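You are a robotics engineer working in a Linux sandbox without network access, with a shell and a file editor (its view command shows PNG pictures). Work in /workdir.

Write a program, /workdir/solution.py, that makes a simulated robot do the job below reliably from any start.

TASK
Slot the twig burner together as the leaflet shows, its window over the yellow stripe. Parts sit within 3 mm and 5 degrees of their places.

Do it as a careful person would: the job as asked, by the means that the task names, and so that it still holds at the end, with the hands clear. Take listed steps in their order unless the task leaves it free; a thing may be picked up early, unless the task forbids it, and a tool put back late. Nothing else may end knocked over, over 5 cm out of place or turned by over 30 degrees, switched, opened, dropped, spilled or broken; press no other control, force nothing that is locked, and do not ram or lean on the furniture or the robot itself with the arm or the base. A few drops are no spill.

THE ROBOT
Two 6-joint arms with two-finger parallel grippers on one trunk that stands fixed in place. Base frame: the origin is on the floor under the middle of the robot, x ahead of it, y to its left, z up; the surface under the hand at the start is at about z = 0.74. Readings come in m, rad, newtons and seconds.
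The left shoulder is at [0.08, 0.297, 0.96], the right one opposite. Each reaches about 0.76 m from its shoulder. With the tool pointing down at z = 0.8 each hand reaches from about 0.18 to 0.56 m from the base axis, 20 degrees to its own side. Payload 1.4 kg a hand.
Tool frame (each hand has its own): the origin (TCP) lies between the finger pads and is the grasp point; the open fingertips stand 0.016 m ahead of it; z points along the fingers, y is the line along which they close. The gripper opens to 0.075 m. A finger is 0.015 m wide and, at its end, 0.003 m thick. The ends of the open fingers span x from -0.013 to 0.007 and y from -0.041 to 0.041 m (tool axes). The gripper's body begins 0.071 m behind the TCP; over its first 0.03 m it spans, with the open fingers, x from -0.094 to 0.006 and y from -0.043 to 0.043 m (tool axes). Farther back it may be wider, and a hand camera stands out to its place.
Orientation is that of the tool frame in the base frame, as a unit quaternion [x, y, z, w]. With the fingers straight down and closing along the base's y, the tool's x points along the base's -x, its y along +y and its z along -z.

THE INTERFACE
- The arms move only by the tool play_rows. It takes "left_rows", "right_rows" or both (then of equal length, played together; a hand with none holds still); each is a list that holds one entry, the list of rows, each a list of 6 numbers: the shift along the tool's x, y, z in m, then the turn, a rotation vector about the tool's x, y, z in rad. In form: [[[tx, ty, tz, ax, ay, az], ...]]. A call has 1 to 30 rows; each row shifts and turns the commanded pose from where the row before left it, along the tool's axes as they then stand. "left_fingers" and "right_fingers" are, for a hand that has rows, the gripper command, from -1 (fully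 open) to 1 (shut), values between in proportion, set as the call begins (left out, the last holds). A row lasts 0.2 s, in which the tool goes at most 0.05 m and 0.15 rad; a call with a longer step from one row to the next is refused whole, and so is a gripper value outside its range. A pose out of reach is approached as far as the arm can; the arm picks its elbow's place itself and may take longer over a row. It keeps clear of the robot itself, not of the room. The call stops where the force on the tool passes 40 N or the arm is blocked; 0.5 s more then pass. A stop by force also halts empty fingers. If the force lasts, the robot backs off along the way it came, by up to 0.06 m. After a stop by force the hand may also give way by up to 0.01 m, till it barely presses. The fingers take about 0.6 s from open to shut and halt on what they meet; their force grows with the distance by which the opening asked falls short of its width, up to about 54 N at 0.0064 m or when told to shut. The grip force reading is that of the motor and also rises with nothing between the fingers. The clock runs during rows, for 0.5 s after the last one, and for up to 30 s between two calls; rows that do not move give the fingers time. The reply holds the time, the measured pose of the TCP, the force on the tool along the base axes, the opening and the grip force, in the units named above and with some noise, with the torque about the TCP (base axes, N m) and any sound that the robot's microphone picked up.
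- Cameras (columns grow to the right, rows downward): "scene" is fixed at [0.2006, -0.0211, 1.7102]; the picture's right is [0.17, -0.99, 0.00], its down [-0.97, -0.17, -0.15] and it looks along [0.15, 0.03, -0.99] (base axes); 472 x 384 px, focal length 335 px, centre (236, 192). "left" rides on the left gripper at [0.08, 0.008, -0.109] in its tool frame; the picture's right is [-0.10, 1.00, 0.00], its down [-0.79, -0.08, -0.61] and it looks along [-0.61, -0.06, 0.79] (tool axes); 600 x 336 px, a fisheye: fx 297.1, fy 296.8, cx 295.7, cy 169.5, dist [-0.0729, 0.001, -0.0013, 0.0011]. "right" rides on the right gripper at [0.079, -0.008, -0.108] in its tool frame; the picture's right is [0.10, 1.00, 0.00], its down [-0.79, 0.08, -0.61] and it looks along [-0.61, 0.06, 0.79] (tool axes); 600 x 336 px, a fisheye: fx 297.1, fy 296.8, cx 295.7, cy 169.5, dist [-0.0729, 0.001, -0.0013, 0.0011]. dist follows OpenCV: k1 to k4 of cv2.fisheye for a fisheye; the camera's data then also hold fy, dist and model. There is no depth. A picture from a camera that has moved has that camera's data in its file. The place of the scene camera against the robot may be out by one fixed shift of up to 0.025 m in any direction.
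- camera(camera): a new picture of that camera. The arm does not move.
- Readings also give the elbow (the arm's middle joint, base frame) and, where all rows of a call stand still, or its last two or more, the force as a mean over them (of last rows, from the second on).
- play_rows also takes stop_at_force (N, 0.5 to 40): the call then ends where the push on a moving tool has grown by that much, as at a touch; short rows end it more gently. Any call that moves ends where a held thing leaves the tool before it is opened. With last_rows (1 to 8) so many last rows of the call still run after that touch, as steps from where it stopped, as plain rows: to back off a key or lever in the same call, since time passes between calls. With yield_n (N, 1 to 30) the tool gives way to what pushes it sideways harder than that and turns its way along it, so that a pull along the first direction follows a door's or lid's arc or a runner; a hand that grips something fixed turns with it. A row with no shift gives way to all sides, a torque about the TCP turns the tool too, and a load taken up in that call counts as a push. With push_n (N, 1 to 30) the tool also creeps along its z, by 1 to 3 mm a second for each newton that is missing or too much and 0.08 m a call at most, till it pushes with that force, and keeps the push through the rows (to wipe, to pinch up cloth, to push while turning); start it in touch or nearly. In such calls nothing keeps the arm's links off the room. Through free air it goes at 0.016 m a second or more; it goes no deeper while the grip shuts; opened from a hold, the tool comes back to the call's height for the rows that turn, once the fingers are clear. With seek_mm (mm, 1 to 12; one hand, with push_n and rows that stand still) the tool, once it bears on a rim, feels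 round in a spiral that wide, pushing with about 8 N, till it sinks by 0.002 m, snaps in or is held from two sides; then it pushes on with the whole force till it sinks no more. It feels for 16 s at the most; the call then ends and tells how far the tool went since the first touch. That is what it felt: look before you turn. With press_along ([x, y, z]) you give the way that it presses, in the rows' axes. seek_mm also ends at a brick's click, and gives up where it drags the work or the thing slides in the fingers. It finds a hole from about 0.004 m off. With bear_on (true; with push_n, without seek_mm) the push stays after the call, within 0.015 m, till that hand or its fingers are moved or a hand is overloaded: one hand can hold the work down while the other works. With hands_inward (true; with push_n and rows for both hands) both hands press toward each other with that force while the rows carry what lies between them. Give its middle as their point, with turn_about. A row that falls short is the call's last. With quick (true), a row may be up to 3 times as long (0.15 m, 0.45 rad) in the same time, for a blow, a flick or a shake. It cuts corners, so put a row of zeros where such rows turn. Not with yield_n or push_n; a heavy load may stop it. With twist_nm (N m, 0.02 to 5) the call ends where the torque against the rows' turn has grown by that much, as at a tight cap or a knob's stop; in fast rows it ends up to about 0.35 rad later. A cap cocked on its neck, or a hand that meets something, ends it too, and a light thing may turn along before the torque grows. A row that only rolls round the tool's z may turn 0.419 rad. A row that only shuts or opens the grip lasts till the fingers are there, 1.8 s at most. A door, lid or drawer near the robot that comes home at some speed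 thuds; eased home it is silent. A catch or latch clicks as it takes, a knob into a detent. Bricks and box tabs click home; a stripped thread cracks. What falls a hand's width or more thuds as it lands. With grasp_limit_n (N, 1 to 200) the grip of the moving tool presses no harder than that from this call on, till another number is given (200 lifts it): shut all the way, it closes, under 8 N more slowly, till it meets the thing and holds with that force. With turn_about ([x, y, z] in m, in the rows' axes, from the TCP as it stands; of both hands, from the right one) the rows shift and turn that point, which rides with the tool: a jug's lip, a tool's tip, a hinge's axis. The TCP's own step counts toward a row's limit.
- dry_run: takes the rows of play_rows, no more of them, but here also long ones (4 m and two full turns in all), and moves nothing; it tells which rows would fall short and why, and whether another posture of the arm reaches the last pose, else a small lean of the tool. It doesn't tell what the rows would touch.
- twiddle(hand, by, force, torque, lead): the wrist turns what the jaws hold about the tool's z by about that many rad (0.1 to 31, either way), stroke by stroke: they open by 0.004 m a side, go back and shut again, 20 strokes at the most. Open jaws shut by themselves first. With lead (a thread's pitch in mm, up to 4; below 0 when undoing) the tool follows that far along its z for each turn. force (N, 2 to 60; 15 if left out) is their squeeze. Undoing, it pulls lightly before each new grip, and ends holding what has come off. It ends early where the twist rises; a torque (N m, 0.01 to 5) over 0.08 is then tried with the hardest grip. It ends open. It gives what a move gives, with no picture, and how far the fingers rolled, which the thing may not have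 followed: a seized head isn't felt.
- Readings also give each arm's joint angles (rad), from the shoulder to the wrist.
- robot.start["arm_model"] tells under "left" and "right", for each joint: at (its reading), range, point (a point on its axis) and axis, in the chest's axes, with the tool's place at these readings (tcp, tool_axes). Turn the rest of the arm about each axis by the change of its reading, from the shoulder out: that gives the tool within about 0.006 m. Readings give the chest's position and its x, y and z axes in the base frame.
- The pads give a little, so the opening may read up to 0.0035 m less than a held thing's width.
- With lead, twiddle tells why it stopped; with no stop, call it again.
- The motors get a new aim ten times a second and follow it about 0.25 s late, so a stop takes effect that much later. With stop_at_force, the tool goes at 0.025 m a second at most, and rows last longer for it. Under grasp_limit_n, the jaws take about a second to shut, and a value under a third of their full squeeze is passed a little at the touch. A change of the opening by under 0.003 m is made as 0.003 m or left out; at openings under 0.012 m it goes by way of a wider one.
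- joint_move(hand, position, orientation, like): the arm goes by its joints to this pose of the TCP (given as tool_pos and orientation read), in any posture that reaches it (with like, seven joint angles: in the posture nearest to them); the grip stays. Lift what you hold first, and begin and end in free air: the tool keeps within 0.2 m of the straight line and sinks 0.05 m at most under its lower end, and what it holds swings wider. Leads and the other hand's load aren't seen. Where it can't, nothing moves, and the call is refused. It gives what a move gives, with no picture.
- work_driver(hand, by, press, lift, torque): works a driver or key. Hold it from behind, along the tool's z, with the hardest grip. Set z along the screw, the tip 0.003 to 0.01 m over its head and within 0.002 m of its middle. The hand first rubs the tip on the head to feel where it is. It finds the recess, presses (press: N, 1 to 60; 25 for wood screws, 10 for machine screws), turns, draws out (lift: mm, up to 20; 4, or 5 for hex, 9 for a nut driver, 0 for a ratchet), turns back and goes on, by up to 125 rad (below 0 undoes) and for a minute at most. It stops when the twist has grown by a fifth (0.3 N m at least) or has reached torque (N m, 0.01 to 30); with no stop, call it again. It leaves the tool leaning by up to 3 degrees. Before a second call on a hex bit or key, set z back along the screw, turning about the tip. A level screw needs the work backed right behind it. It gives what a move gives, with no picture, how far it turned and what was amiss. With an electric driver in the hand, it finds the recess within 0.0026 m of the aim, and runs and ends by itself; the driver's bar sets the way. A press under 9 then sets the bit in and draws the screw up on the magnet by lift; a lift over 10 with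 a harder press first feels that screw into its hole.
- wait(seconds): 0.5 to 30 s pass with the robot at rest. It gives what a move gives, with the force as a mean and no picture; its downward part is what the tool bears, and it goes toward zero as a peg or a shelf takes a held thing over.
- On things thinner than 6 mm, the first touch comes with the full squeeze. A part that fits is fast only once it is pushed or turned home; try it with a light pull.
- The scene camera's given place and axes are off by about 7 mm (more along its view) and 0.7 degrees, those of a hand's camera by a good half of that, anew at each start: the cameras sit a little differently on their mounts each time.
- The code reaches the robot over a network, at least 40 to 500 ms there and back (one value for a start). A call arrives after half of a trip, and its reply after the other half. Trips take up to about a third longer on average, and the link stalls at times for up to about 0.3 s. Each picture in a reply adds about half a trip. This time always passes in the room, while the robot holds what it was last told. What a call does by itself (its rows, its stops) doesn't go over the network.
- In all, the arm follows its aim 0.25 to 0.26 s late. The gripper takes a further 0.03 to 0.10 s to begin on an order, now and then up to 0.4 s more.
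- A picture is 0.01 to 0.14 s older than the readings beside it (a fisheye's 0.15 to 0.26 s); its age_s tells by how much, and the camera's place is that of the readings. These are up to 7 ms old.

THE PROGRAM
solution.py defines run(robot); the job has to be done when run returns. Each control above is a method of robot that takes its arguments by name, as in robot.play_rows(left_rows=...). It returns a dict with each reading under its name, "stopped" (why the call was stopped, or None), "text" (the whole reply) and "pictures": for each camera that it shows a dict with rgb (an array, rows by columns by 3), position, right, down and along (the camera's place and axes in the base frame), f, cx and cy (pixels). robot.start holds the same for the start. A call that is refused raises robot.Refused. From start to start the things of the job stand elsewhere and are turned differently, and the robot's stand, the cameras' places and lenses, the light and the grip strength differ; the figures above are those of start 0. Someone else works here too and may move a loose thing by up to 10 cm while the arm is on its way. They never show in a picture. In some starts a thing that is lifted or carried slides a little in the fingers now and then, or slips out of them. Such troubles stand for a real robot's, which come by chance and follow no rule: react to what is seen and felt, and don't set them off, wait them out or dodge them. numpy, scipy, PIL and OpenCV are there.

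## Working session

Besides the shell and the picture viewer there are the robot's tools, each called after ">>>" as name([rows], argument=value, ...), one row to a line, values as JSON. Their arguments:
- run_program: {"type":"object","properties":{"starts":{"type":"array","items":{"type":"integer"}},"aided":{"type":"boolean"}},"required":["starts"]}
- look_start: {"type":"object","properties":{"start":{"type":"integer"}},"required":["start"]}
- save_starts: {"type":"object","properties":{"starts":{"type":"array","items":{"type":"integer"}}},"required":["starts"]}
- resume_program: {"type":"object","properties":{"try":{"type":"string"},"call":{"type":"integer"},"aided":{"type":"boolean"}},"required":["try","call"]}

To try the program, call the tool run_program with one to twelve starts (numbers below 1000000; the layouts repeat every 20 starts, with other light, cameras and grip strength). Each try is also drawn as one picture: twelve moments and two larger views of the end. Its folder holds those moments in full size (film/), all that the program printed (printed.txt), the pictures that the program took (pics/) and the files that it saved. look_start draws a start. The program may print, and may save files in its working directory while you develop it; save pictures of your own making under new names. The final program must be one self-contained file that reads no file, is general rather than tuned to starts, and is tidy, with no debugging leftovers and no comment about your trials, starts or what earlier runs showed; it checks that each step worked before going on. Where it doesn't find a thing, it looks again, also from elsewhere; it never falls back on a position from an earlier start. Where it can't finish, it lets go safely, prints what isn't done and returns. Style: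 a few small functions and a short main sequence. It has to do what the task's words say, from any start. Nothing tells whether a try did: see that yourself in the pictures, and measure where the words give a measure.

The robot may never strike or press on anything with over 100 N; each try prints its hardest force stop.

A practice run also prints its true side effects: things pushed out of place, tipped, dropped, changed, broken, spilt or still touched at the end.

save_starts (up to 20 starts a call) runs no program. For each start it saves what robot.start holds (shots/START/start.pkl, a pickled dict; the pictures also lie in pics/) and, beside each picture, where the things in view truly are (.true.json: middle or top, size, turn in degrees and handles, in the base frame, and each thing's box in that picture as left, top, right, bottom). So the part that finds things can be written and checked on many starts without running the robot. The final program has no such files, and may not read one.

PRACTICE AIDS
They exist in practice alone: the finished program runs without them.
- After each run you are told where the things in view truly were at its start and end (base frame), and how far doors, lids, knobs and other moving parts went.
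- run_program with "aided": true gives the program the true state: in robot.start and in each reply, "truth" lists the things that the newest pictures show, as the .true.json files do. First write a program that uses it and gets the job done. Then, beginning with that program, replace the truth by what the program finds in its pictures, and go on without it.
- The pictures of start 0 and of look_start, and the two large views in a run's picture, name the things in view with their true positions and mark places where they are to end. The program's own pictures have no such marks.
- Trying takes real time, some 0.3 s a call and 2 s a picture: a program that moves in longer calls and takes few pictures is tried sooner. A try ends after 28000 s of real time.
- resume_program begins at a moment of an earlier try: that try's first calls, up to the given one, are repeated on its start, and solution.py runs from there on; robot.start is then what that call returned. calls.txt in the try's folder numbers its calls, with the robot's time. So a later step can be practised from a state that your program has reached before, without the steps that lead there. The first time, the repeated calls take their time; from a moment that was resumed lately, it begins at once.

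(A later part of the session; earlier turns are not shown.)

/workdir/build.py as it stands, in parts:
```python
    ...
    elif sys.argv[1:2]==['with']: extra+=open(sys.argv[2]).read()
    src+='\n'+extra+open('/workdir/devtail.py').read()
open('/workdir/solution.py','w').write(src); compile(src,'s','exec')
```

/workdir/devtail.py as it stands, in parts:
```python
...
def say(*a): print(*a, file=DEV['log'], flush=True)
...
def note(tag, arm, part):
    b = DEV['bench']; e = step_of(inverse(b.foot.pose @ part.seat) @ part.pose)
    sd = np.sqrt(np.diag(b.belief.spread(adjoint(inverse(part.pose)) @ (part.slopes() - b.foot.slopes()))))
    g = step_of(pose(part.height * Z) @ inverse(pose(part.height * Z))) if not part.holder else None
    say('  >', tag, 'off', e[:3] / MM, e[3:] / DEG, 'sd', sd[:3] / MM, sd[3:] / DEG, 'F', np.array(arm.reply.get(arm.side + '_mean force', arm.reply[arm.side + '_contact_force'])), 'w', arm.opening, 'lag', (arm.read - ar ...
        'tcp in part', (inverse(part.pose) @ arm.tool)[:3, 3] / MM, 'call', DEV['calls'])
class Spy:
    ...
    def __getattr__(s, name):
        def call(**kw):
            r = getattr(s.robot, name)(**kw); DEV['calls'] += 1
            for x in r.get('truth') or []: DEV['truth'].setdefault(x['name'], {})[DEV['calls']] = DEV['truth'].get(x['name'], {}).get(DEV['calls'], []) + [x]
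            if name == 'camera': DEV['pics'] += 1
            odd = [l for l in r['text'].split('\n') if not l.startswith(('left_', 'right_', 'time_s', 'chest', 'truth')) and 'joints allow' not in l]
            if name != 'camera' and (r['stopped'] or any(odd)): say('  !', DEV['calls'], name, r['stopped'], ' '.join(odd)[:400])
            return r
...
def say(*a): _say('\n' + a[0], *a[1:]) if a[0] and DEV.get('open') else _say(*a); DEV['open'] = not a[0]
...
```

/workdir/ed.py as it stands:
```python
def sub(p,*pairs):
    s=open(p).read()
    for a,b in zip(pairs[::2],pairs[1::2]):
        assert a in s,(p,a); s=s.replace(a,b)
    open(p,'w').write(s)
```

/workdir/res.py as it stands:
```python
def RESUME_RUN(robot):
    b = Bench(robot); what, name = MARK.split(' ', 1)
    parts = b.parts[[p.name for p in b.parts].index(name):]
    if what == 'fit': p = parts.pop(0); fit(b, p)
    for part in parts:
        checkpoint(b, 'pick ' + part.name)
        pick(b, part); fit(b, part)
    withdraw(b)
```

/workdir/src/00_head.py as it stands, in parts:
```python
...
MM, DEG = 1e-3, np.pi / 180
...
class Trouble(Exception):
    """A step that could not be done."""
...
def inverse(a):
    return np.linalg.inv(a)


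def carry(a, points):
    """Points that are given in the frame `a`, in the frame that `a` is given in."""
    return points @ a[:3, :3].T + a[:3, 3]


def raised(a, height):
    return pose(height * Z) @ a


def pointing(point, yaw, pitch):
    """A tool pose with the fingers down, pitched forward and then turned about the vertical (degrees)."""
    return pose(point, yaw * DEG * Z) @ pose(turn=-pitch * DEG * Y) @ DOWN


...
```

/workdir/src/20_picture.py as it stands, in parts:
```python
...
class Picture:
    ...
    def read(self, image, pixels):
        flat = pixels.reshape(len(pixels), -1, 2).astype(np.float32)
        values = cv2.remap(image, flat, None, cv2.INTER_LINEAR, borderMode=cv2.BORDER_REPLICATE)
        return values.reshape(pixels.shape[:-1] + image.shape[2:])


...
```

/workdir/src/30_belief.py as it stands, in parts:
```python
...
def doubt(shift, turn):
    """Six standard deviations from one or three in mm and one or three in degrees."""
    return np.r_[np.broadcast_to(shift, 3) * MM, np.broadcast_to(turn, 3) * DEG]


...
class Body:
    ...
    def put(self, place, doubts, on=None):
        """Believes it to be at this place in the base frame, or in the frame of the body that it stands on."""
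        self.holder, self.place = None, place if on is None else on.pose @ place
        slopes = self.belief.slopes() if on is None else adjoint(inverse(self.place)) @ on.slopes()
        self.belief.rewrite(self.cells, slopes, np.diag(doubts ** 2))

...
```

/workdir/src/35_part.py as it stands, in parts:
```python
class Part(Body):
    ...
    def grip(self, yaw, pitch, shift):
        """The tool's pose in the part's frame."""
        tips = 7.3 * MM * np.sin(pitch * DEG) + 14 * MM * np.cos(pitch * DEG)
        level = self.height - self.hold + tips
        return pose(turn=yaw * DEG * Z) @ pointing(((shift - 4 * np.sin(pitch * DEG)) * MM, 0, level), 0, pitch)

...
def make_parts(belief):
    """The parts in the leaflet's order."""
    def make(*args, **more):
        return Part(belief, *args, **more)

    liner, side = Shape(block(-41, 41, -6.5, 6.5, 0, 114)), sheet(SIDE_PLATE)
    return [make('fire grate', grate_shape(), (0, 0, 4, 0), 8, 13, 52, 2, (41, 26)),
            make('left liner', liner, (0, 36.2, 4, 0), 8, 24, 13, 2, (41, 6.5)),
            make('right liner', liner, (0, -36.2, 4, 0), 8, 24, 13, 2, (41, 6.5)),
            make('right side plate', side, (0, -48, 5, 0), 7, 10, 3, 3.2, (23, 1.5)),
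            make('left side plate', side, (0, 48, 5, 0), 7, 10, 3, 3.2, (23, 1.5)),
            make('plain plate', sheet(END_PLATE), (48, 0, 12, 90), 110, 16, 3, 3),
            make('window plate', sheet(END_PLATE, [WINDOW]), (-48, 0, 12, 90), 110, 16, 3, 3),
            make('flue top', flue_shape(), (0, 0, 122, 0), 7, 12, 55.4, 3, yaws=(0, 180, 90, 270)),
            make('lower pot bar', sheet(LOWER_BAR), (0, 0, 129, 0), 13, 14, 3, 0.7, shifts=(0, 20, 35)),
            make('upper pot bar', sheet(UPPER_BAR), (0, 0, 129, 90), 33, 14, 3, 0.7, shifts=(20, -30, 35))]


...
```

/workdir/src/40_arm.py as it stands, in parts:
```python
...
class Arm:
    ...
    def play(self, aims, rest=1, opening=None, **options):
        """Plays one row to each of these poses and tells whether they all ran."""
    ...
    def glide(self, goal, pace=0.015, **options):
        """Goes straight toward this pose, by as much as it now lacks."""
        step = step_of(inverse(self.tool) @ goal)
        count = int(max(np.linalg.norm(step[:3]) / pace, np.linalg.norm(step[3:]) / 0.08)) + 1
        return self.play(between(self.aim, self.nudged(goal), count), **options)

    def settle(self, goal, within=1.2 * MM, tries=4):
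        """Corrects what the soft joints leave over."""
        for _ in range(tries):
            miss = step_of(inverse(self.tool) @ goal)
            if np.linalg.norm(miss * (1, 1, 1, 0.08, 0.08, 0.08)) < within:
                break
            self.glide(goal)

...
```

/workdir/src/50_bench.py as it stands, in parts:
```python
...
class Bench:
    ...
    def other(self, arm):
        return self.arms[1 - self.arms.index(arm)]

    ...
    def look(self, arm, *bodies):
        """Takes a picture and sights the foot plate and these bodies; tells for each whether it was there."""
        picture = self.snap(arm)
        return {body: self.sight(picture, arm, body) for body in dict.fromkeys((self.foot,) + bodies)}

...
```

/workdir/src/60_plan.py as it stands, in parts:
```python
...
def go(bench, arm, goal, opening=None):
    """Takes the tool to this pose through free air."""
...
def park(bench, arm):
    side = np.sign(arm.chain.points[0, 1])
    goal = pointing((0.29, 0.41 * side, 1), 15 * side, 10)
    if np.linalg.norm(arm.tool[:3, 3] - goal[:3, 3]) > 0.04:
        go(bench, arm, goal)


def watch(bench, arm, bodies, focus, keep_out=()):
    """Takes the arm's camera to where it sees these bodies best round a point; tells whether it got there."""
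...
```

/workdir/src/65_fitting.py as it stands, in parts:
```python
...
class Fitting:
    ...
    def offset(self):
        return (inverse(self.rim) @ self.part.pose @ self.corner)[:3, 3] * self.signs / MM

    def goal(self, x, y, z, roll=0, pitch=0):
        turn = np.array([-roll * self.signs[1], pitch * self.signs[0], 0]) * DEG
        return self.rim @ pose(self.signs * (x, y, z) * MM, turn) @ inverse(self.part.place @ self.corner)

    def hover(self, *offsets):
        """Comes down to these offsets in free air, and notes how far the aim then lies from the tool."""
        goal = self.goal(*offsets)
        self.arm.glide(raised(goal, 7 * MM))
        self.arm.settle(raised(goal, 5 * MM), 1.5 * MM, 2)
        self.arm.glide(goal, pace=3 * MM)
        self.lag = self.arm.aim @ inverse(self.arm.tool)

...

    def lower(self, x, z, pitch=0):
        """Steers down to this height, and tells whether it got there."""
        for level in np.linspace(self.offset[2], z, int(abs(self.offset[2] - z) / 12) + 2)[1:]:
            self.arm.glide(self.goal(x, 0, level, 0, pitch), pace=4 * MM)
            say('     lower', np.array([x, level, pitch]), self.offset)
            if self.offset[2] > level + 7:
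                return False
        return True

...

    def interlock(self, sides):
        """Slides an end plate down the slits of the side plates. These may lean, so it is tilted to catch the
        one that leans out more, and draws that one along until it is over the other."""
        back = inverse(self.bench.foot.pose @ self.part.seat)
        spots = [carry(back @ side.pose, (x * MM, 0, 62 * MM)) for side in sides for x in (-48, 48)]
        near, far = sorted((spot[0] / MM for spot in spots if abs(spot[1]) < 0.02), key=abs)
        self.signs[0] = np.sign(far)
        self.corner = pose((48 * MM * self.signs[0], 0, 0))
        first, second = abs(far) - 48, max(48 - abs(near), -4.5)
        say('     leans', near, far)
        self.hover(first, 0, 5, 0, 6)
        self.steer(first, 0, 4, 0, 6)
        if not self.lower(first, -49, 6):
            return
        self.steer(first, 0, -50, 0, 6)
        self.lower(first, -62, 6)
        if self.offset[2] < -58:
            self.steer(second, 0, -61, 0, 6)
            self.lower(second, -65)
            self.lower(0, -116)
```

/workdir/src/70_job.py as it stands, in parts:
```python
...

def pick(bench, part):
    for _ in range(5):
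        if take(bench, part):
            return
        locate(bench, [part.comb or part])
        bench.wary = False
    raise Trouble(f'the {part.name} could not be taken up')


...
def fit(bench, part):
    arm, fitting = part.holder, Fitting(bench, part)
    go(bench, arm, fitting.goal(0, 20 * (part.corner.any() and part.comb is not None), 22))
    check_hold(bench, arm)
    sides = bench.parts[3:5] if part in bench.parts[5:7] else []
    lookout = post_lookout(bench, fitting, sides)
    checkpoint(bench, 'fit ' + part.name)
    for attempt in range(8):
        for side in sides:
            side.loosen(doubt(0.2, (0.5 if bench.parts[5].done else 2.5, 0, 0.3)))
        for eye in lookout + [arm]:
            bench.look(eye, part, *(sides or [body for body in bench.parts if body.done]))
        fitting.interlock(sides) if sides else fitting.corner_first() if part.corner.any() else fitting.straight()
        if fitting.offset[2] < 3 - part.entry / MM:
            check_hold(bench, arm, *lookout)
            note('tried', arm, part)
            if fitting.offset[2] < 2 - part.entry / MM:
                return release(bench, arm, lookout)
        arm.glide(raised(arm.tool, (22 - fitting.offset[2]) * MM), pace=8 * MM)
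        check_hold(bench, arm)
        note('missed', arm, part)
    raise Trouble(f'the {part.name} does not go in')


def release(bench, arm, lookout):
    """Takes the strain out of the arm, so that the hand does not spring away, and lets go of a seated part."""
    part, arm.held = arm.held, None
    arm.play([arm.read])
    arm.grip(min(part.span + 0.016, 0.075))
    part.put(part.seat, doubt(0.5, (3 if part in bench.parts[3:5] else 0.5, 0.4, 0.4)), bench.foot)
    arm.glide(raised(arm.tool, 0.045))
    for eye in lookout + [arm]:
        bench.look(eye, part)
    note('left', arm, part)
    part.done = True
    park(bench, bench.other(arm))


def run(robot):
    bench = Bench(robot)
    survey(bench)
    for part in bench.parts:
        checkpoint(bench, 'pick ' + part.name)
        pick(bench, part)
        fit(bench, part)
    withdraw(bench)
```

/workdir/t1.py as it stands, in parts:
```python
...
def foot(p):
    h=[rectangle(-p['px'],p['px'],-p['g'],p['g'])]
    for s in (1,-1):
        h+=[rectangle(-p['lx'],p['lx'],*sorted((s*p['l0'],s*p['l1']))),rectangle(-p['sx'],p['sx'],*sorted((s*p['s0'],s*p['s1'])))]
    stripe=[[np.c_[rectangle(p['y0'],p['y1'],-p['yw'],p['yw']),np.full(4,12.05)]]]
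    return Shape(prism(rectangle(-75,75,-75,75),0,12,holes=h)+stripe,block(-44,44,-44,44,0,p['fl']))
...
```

View /workdir/runs/025_start23/film.png

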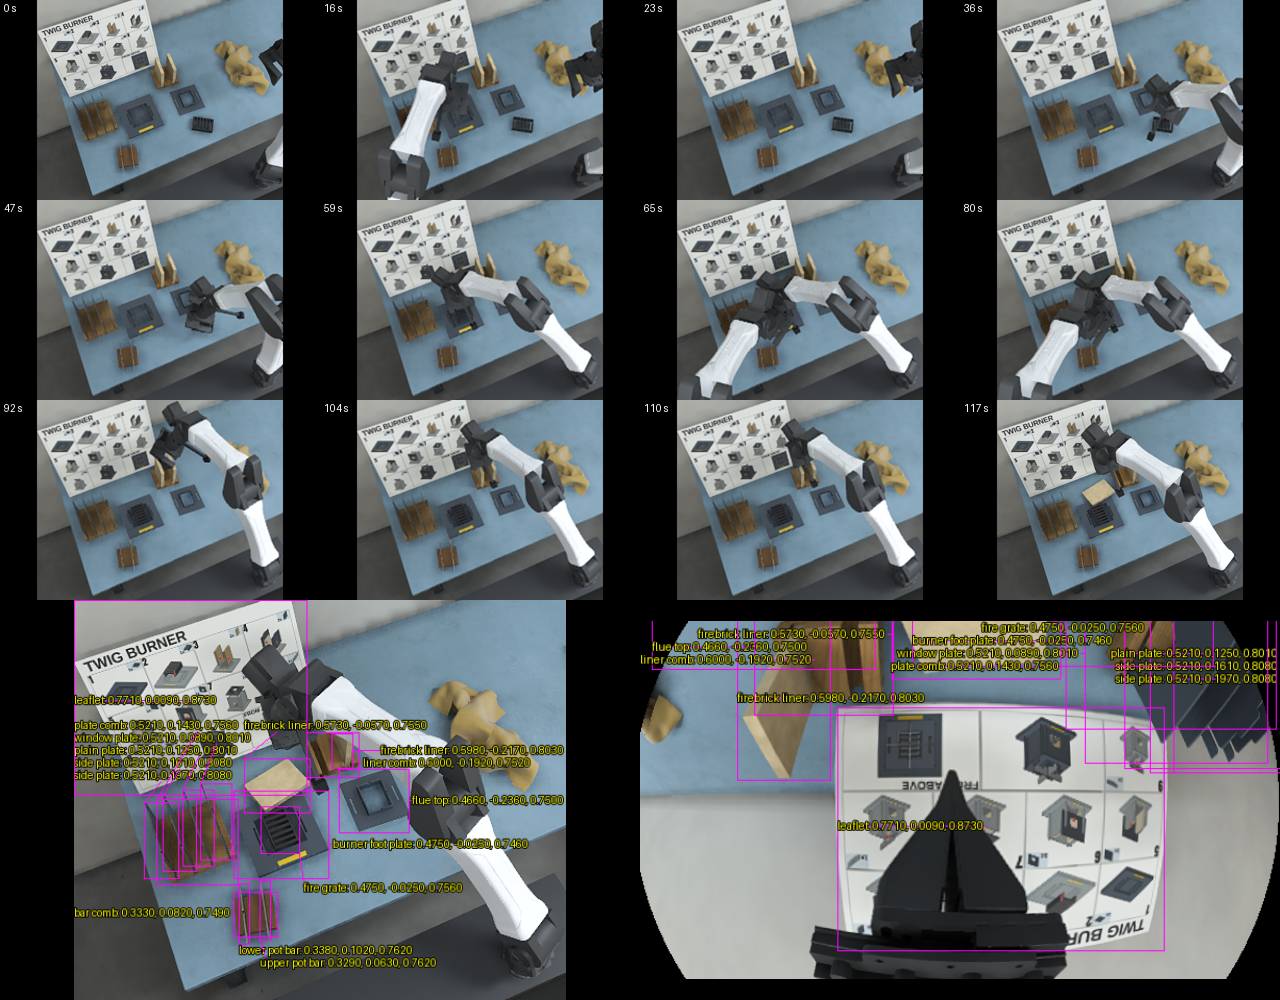

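```bash
cd /workdir && for r in 025_start24 025_start21; do grep -n -E 'mark|missed|left off|liner (ok|NO)' runs/$r/log.txt | sed -n '/pick right side/,/pick flue/p' | grep -E 'mark|missed|left off|right liner' | sed -E 's/\| (foot|left|plain|window|right side|fire)[^|]*//g; s/ sd .*//; s/  +/ /g' | cut -c1-120 | head -24; done; ./lg 025_start24 | sed -n '/fit window/,/pick flue/p' | grep -E 'leans|steer|missed|-62\.|-65\.' | cut -c1-70 | head -24; ./lg 025_start21 | sed -n '/fit flue/,/pick lower/p' | cut -c1-70 | head -30
```

```text
117:== mark pick right side plate call 139
132:== mark fit right side plate call 159
135:look 48 l | right liner ok n72 q0.81 d0.0/0.1 
150: > left off [0. 0.3 0.8] [ 5.9 0. -0. ]
151:== mark pick left side plate call 181
166:== mark fit left side plate call 201
168:look 59 r | right liner NO n18 q0.38 d0.0/0.0 
169:look 60 l | right liner NO n75 q0.36 d0.0/0.0 
179: > missed off [ 4.7 -1.3 13.6] [-0.3 -0.6 -0.1]
181:look 62 r | right liner NO n18 q0.37 d0.0/0.0 
182:look 63 l | right liner NO n73 q0.41 d0.0/0.0 
197: > left off [ 0.2 0.1 -0.5] [-1.6 0. -0.2]
198:== mark pick plain plate call 239
213:== mark fit plain plate call 265
242: > left off [ 0. -0.1 0.2] [-0.2 0. 0. ]
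243:== mark pick window plate call 301
258:== mark fit window plate call 322
274: > missed off [ 6.1 1.3 128. ] [-0.3 6.3 0.1]
289: > missed off [ 6.5 3. 131.3] [ 0.1 5.9 -0. ]
305: > missed off [ 6. 1.8 127.2] [-0. 6.2 0.2]
320: > missed off [ -3.2 4.4 133.5] [ 0.2 -6.2 0.3]
347: > left off [-0.3 -0. -0. ] [ 0. -0.2 -0.2]
348:== mark pick flue top call 431
128:== mark pick right side plate call 159
143:== mark fit right side plate call 176
145:look 50 r | right liner ok n14 q0.79 d0.1/0.0 
146:look 51 l | right liner ok n84 q0.80 d0.0/0.1 
157: > missed off [-0.3 1.4 12.5] [0.2 0.2 0.2]
160:look 54 l | right liner ok n45 q0.77 d0.0/0.0 
173: > left off [ 0.1 -0.2 -0.1] [0. 0.1 0.1]
174:== mark pick left side plate call 212
189:== mark fit left side plate call 232
191:look 65 r | right liner NO n13 q0.22 d0.0/0.0 
192:look 66 l | right liner NO n74 q0.27 d0.0/0.0 
207: > left off [ 0.1 -0.1 -0.2] [-0. -0.1 0.1]
208:== mark pick plain plate call 254
223:== mark fit plain plate call 271
250: > left off [ 0.3 -0.1 0.2] [ 0.1 0.1 -0. ]
251:== mark pick window plate call 308
266:== mark fit window plate call 327
281: > missed off [ -2.1 -7.4 131.5] [-1.3 6.6 0.4]
293: > missed off [ -0.5 -1.8 123. ] [-0.4 -5.8 0.1]
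320: > left off [ 0.1 0.2 -0. ] [-0.2 0. 0.4]
321:== mark pick flue top call 392
 leans -49.76256431045888 54.758735917145025
 steer [6.8 0. 4. 0. 6. ] [6.8 0.5 3.6]
 steer [6.8 0. -50. 0. 6. ] [7.1 0.2 -48.9]
 lower [6.8 -62. 6. ] [7.5 -0.1 -55.8]
 > missed off [6.1 1.3 128. ] [-0.3 6.3 0.1] F [-0.4 0.5 -2.7] w 0.002
 leans -49.63638812304917 54.75922018429275
 steer [6.8 0. 4. 0. 6. ] [7.6 -0.4 4.9]
 steer [6.8 0. -50. 0. 6. ] [6.5 0.6 -51.2]
 lower [6.8 -62. 6. ] [7.3 -0.4 -56. ]
 > missed off [6.5 3. 131.3] [0.1 5.9 -0. ] F [-1.5 1.2 -4.9] w 0.0026
 leans -49.54567632033268 54.75957041679102
 steer [6.8 0. 4. 0. 6. ] [7.7 -0. 4.4]
 steer [6.8 0. -50. 0. 6. ] [6.4 -0.1 -49.4]
 lower [6.8 -62. 6. ] [7.3 -0.5 -55.6]
 > missed off [6. 1.8 127.2] [-0. 6.2 0.2] F [-0.9 1.3 -3.8] w 0.0026 
 leans 48.01738389205114 -49.4935321634406
 steer [1.5 0. 4. 0. 6. ] [1.7 0.6 4.7]
 steer [1.5 0. -50. 0. 6. ] [1.6 0.6 -50.6]
 lower [1.5 -62. 6. ] [1. -0.3 -56.5]
 > missed off [-3.2 4.4 133.5] [0.2 -6.2 0.3] F [2.6 -2.2 -1.3] w 0.00
 leans 47.88346396616452 -49.59343658639605
 steer [1.6 0. 4. 0. 6. ] [1. 0.2 4.6]
 steer [1.6 0. -50. 0. 6. ] [1.7 -0.1 -50.4]
 lower [1.6 -62. 6. ] [0.5 -0.1 -61.5]
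== mark fit flue top call 408
 steer [0 0 3] [1.4 1.4 2. ]
 [0 0 -4] [-1.6 -0.4 1. ]
 [0 0 -4 0 0 0 5] [-2.3 2.2 0.6]
 [0 0 -4 0 0 0 10] [-2.2 3.6 0.5]
 [0 0 -4 0 0 0 15] [-2.3 5.1 0.5]
 [0 0 -4 0 0 0 20] [-2.5 5.8 0.7]
 [0 0 -4 0 0 0 0] [-1.5 2.7 -0.1]
 [0 0 -4 0 0 0 -5] [-1.3 1.8 0.2]
 [0 0 -4 0 0 0 -10] [-1.2 -0.8 0.7]
 [0 0 -4 0 0 0 -15] [-1.3 -2.3 1.4]
 [0 0 -4 0 0 0 -20] [-1.8 -4. 1.8]
 [0 0 -4 0 0 0 -25] [-1.9 -4.3 2.3]
 > missed off [0.8 -16.7 17.6] [-5.6 0.1 0.6] F [0.6 0.6 -3.6] w 0.055
 steer [0 0 3] [0.3 -0.1 2.8]
 [0 0 -4] [-0.1 -0.6 0.2]
 [0 0 -4 0 0 0 5] [-0.1 -0.3 0. ]
 [0 0 -4 0 0 0 10] [-0.4 0.5 0.3]
 [0 0 -4 0 0 0 15] [-1.8 5.4 -0.4]
 [0 0 -4 0 0 0 20] [-2.1 5.9 -0.6]
 [0 0 -4 0 0 0 0] [-1.7 3.3 -0.3]
 [0 0 -4 0 0 0 -5] [-1.4 2.1 -0.3]
 [0 0 -4 0 0 0 -10] [-1.3 0.3 0.3]
 [0 0 -4 0 0 0 -15] [-1.3 -0.8 0.7]
 [0 0 -4 0 0 0 -20] [-1.4 -1.2 0.9]
 [0 0 -4 0 0 0 -25] [-1.5 -2.4 1.3]
 > missed off [1. -15.5 16.2] [-5. 0.3 0.4] F [0.2 0.5 -3.7] w 0.0558 
 steer [0 0 3] [-0.8 -0.4 3.1]
 [0 0 -4] [0. 0.1 -3.9]
 lower [0. -13. 0.] [-0.2 -0.4 -6.5]
```

```bash
cd /workdir && cat > /tmp/e1.py <<'E'
from ed import sub
sub('src/35_part.py',"7, 10, 3, 3.2","7, 7, 3, 3.2")
s=open('src/65_fitting.py').read(); a=s.index('    def lower('); b=s.index('    def interlock')
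s=s[:a]+'''    def lower(self, x, z, y=0, pitch=0):
        """Steers down to this height, and tells whether it got there."""
        for level in np.linspace(self.offset[2], z, int(abs(self.offset[2] - z) / 14) + 2)[1:]:
            for _ in range(2):
                self.arm.glide(self.goal(x, y, level, 0, pitch), pace=4 * MM)
                say('     lower', np.array([x, y, level, pitch]), self.offset)
                if self.offset[2] < level + 3.5:
                    break
            else:
                return False
        return True

    def steer(self, *offsets):
        self.arm.settle(self.goal(*offsets), 1 * MM)
        say('     steer', np.array(offsets), self.offset)

    def straight(self):
        """Sets the part down level, and where it stays on the rim tries again a little to either side."""
        self.hover(0, 0, 4)
        for y in (0, 0.8, -0.8, 1.6, -1.6):
            self.steer(0, y, 2.5)
            if self.lower(0, -5.5, y):
                return self.lower(0, -self.part.entry / MM - 3)

'''+s[b:]
a=s.index("        if not self.lower(first, -49, 6)")
s=s[:a]+'''        if not self.lower(first, -47, pitch=6):
            return
        for shift in (0, -2, 2):
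            self.steer(first + shift, 0, -50, 0, 6)
            if self.lower(first + shift, -62, pitch=6):
                break
        else:
            return
        for shift in (0, 2, -2):
            self.steer(second + shift, 0, -61, 0, 6)
            if self.lower(second + shift, -65) and self.lower(0, -75):
                return self.lower(0, -113)
'''
open('src/65_fitting.py','w').write(s)
sub('src/70_job.py','''    arm.play([arm.read])
    arm.grip(min(part.span + 0.016, 0.075))
''','''    arm.play([raised(arm.read, 2 * MM)])
    arm.grip(min(part.span + 0.012, 0.075))
''','''    for eye in lookout + [arm]:
        bench.look(eye, part)
    note('left', arm, part)
    part.done = True
    park(bench, bench.other(arm))
''','''    for eye in lookout + [arm]:
        bench.look(eye, part)
    note('left', arm, part)
    part.done = True
    if part is bench.parts[5]:
        for side in bench.parts[3:5]:
            side.put(side.seat, doubt(0.5, 0.4), bench.foot)
    park(bench, bench.other(arm))


def right_liners(bench, arm):
    """Looks whether a liner has tipped inward, and pushes it back with the shut fingers."""
    liners = bench.parts[1:3]
    for _ in range(4):
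        watch(bench, arm, liners, carry(bench.foot.pose, 0.11 * Z))
        for liner in liners:
            liner.put(liner.seat, doubt(0.4, (4, 0.3, 0.4)), bench.foot)
        bench.look(arm, *liners)
        tops = [carry(inverse(bench.foot.pose) @ liner.pose, liner.height * Z)[1] for liner in liners]
        say('  liner tops', np.array(tops) / MM)
        top = min(tops, key=abs)
        if abs(top) > 0.031:
            return
        start, end = (bench.foot.pose @ pointing((0, y, 0.123), 0, 15) for y in (top - 0.019 * np.sign(top), 0.024 * np.sign(top)))
        go(bench, arm, raised(start, 0.035), 0)
        arm.glide(start)
        arm.settle(start, 2 * MM)
        arm.glide(end, pace=1.5 * MM)
        arm.glide(end, pace=1.5 * MM)
        arm.glide(raised(arm.tool, 0.04))
    raise Trouble('a liner does not stand upright')
''','''        pick(bench, part)
        fit(bench, part)
''','''        assemble(bench, part)
''','''def run(robot):''','''def assemble(bench, part):
    pick(bench, part)
    arm = part.holder
    fit(bench, part)
    if part in (bench.parts[4], bench.parts[6]):
        right_liners(bench, arm)


def run(robot):''')
sub('res.py',"pick(b, part); fit(b, part)","assemble(b, part)")
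sub('devtail.py',"r['stopped'], ' '.join(odd)[:400]","' '.join(odd)[:200]")
E
PYTHONPATH=. python3 /tmp/e1.py && python3 build.py; cat > sm <<'E'
#!/usr/bin/env python3
"""sm RUN: one summary for each try"""
import sys,glob,re
for d in sorted(glob.glob(f'/workdir/runs/{sys.argv[1]}*'),key=lambda d:int(d.split('start')[1])):
    out=[];g=''
    for l in open(d+'/log.txt'):
        if l.startswith('== mark pick'): out.append('\n  ' if len(sys.argv)>2 else ' |'); out.append(''.join(w[0] for w in l.split()[3:-2]).upper()+'@'+l.split()[-1]+' ')
        elif l.startswith('  grip '): g=re.findall(r'[-\d.]+',l); g=f'{l.split()[1][0]}{g[1]}'+(f'/{g[2]}' if g[2]!='0' else '')
        elif '> gripped' in l: out.append(g)
        elif '> missed' in l: out.append('x')
        elif l.startswith('  search') and len(out): out.append(' S:'+l.split()[1][0]+re.findall(r'-?\d\.\d+',l)[0]+' ')
        elif l.startswith('  !'): out.append(' !'+' '.join(l.split()[1:])[:110]+' ')
        elif 'liner tops' in l: out.append(' tops'+re.sub(r'\s+',' ',l[12:]).strip())
        elif l.startswith('  *'): out.append(' '+l.strip()+' ')
        elif 'Trouble:' in l or 'Error' in l: out.append(' ## '+l.strip()[-100:])
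    print(d.split('/')[-1],''.join(out))
E
chmod +x sm; ./sm 025
```

```text
025_start21  |FG@13 l-5x |LL@64 l25 |RL@111 r20 |RSP@159 l15x |LSP@212 l15 |PP@254 l25 |WP@308 l15xx |FT@392 l15xx |LPB@468 l5/35 |UPB@503 l5/35
025_start23  |FG@13 r15 |LL@52 r25 !75 play_rows stopped in row 5 (right hand): the held thing left the tool; the commanded pose is now the measur  ## <run_path>.Trouble: the right arm was stopped on its way
025_start24  |FG@13 r15 |LL@51 r15 |RL@94 r15 |RSP@139 l15 |LSP@181 l15x |PP@239 l25 |WP@301 l15xxxx |FT@431 r10 |LPB@469 l10 |UPB@505 l15/20
```

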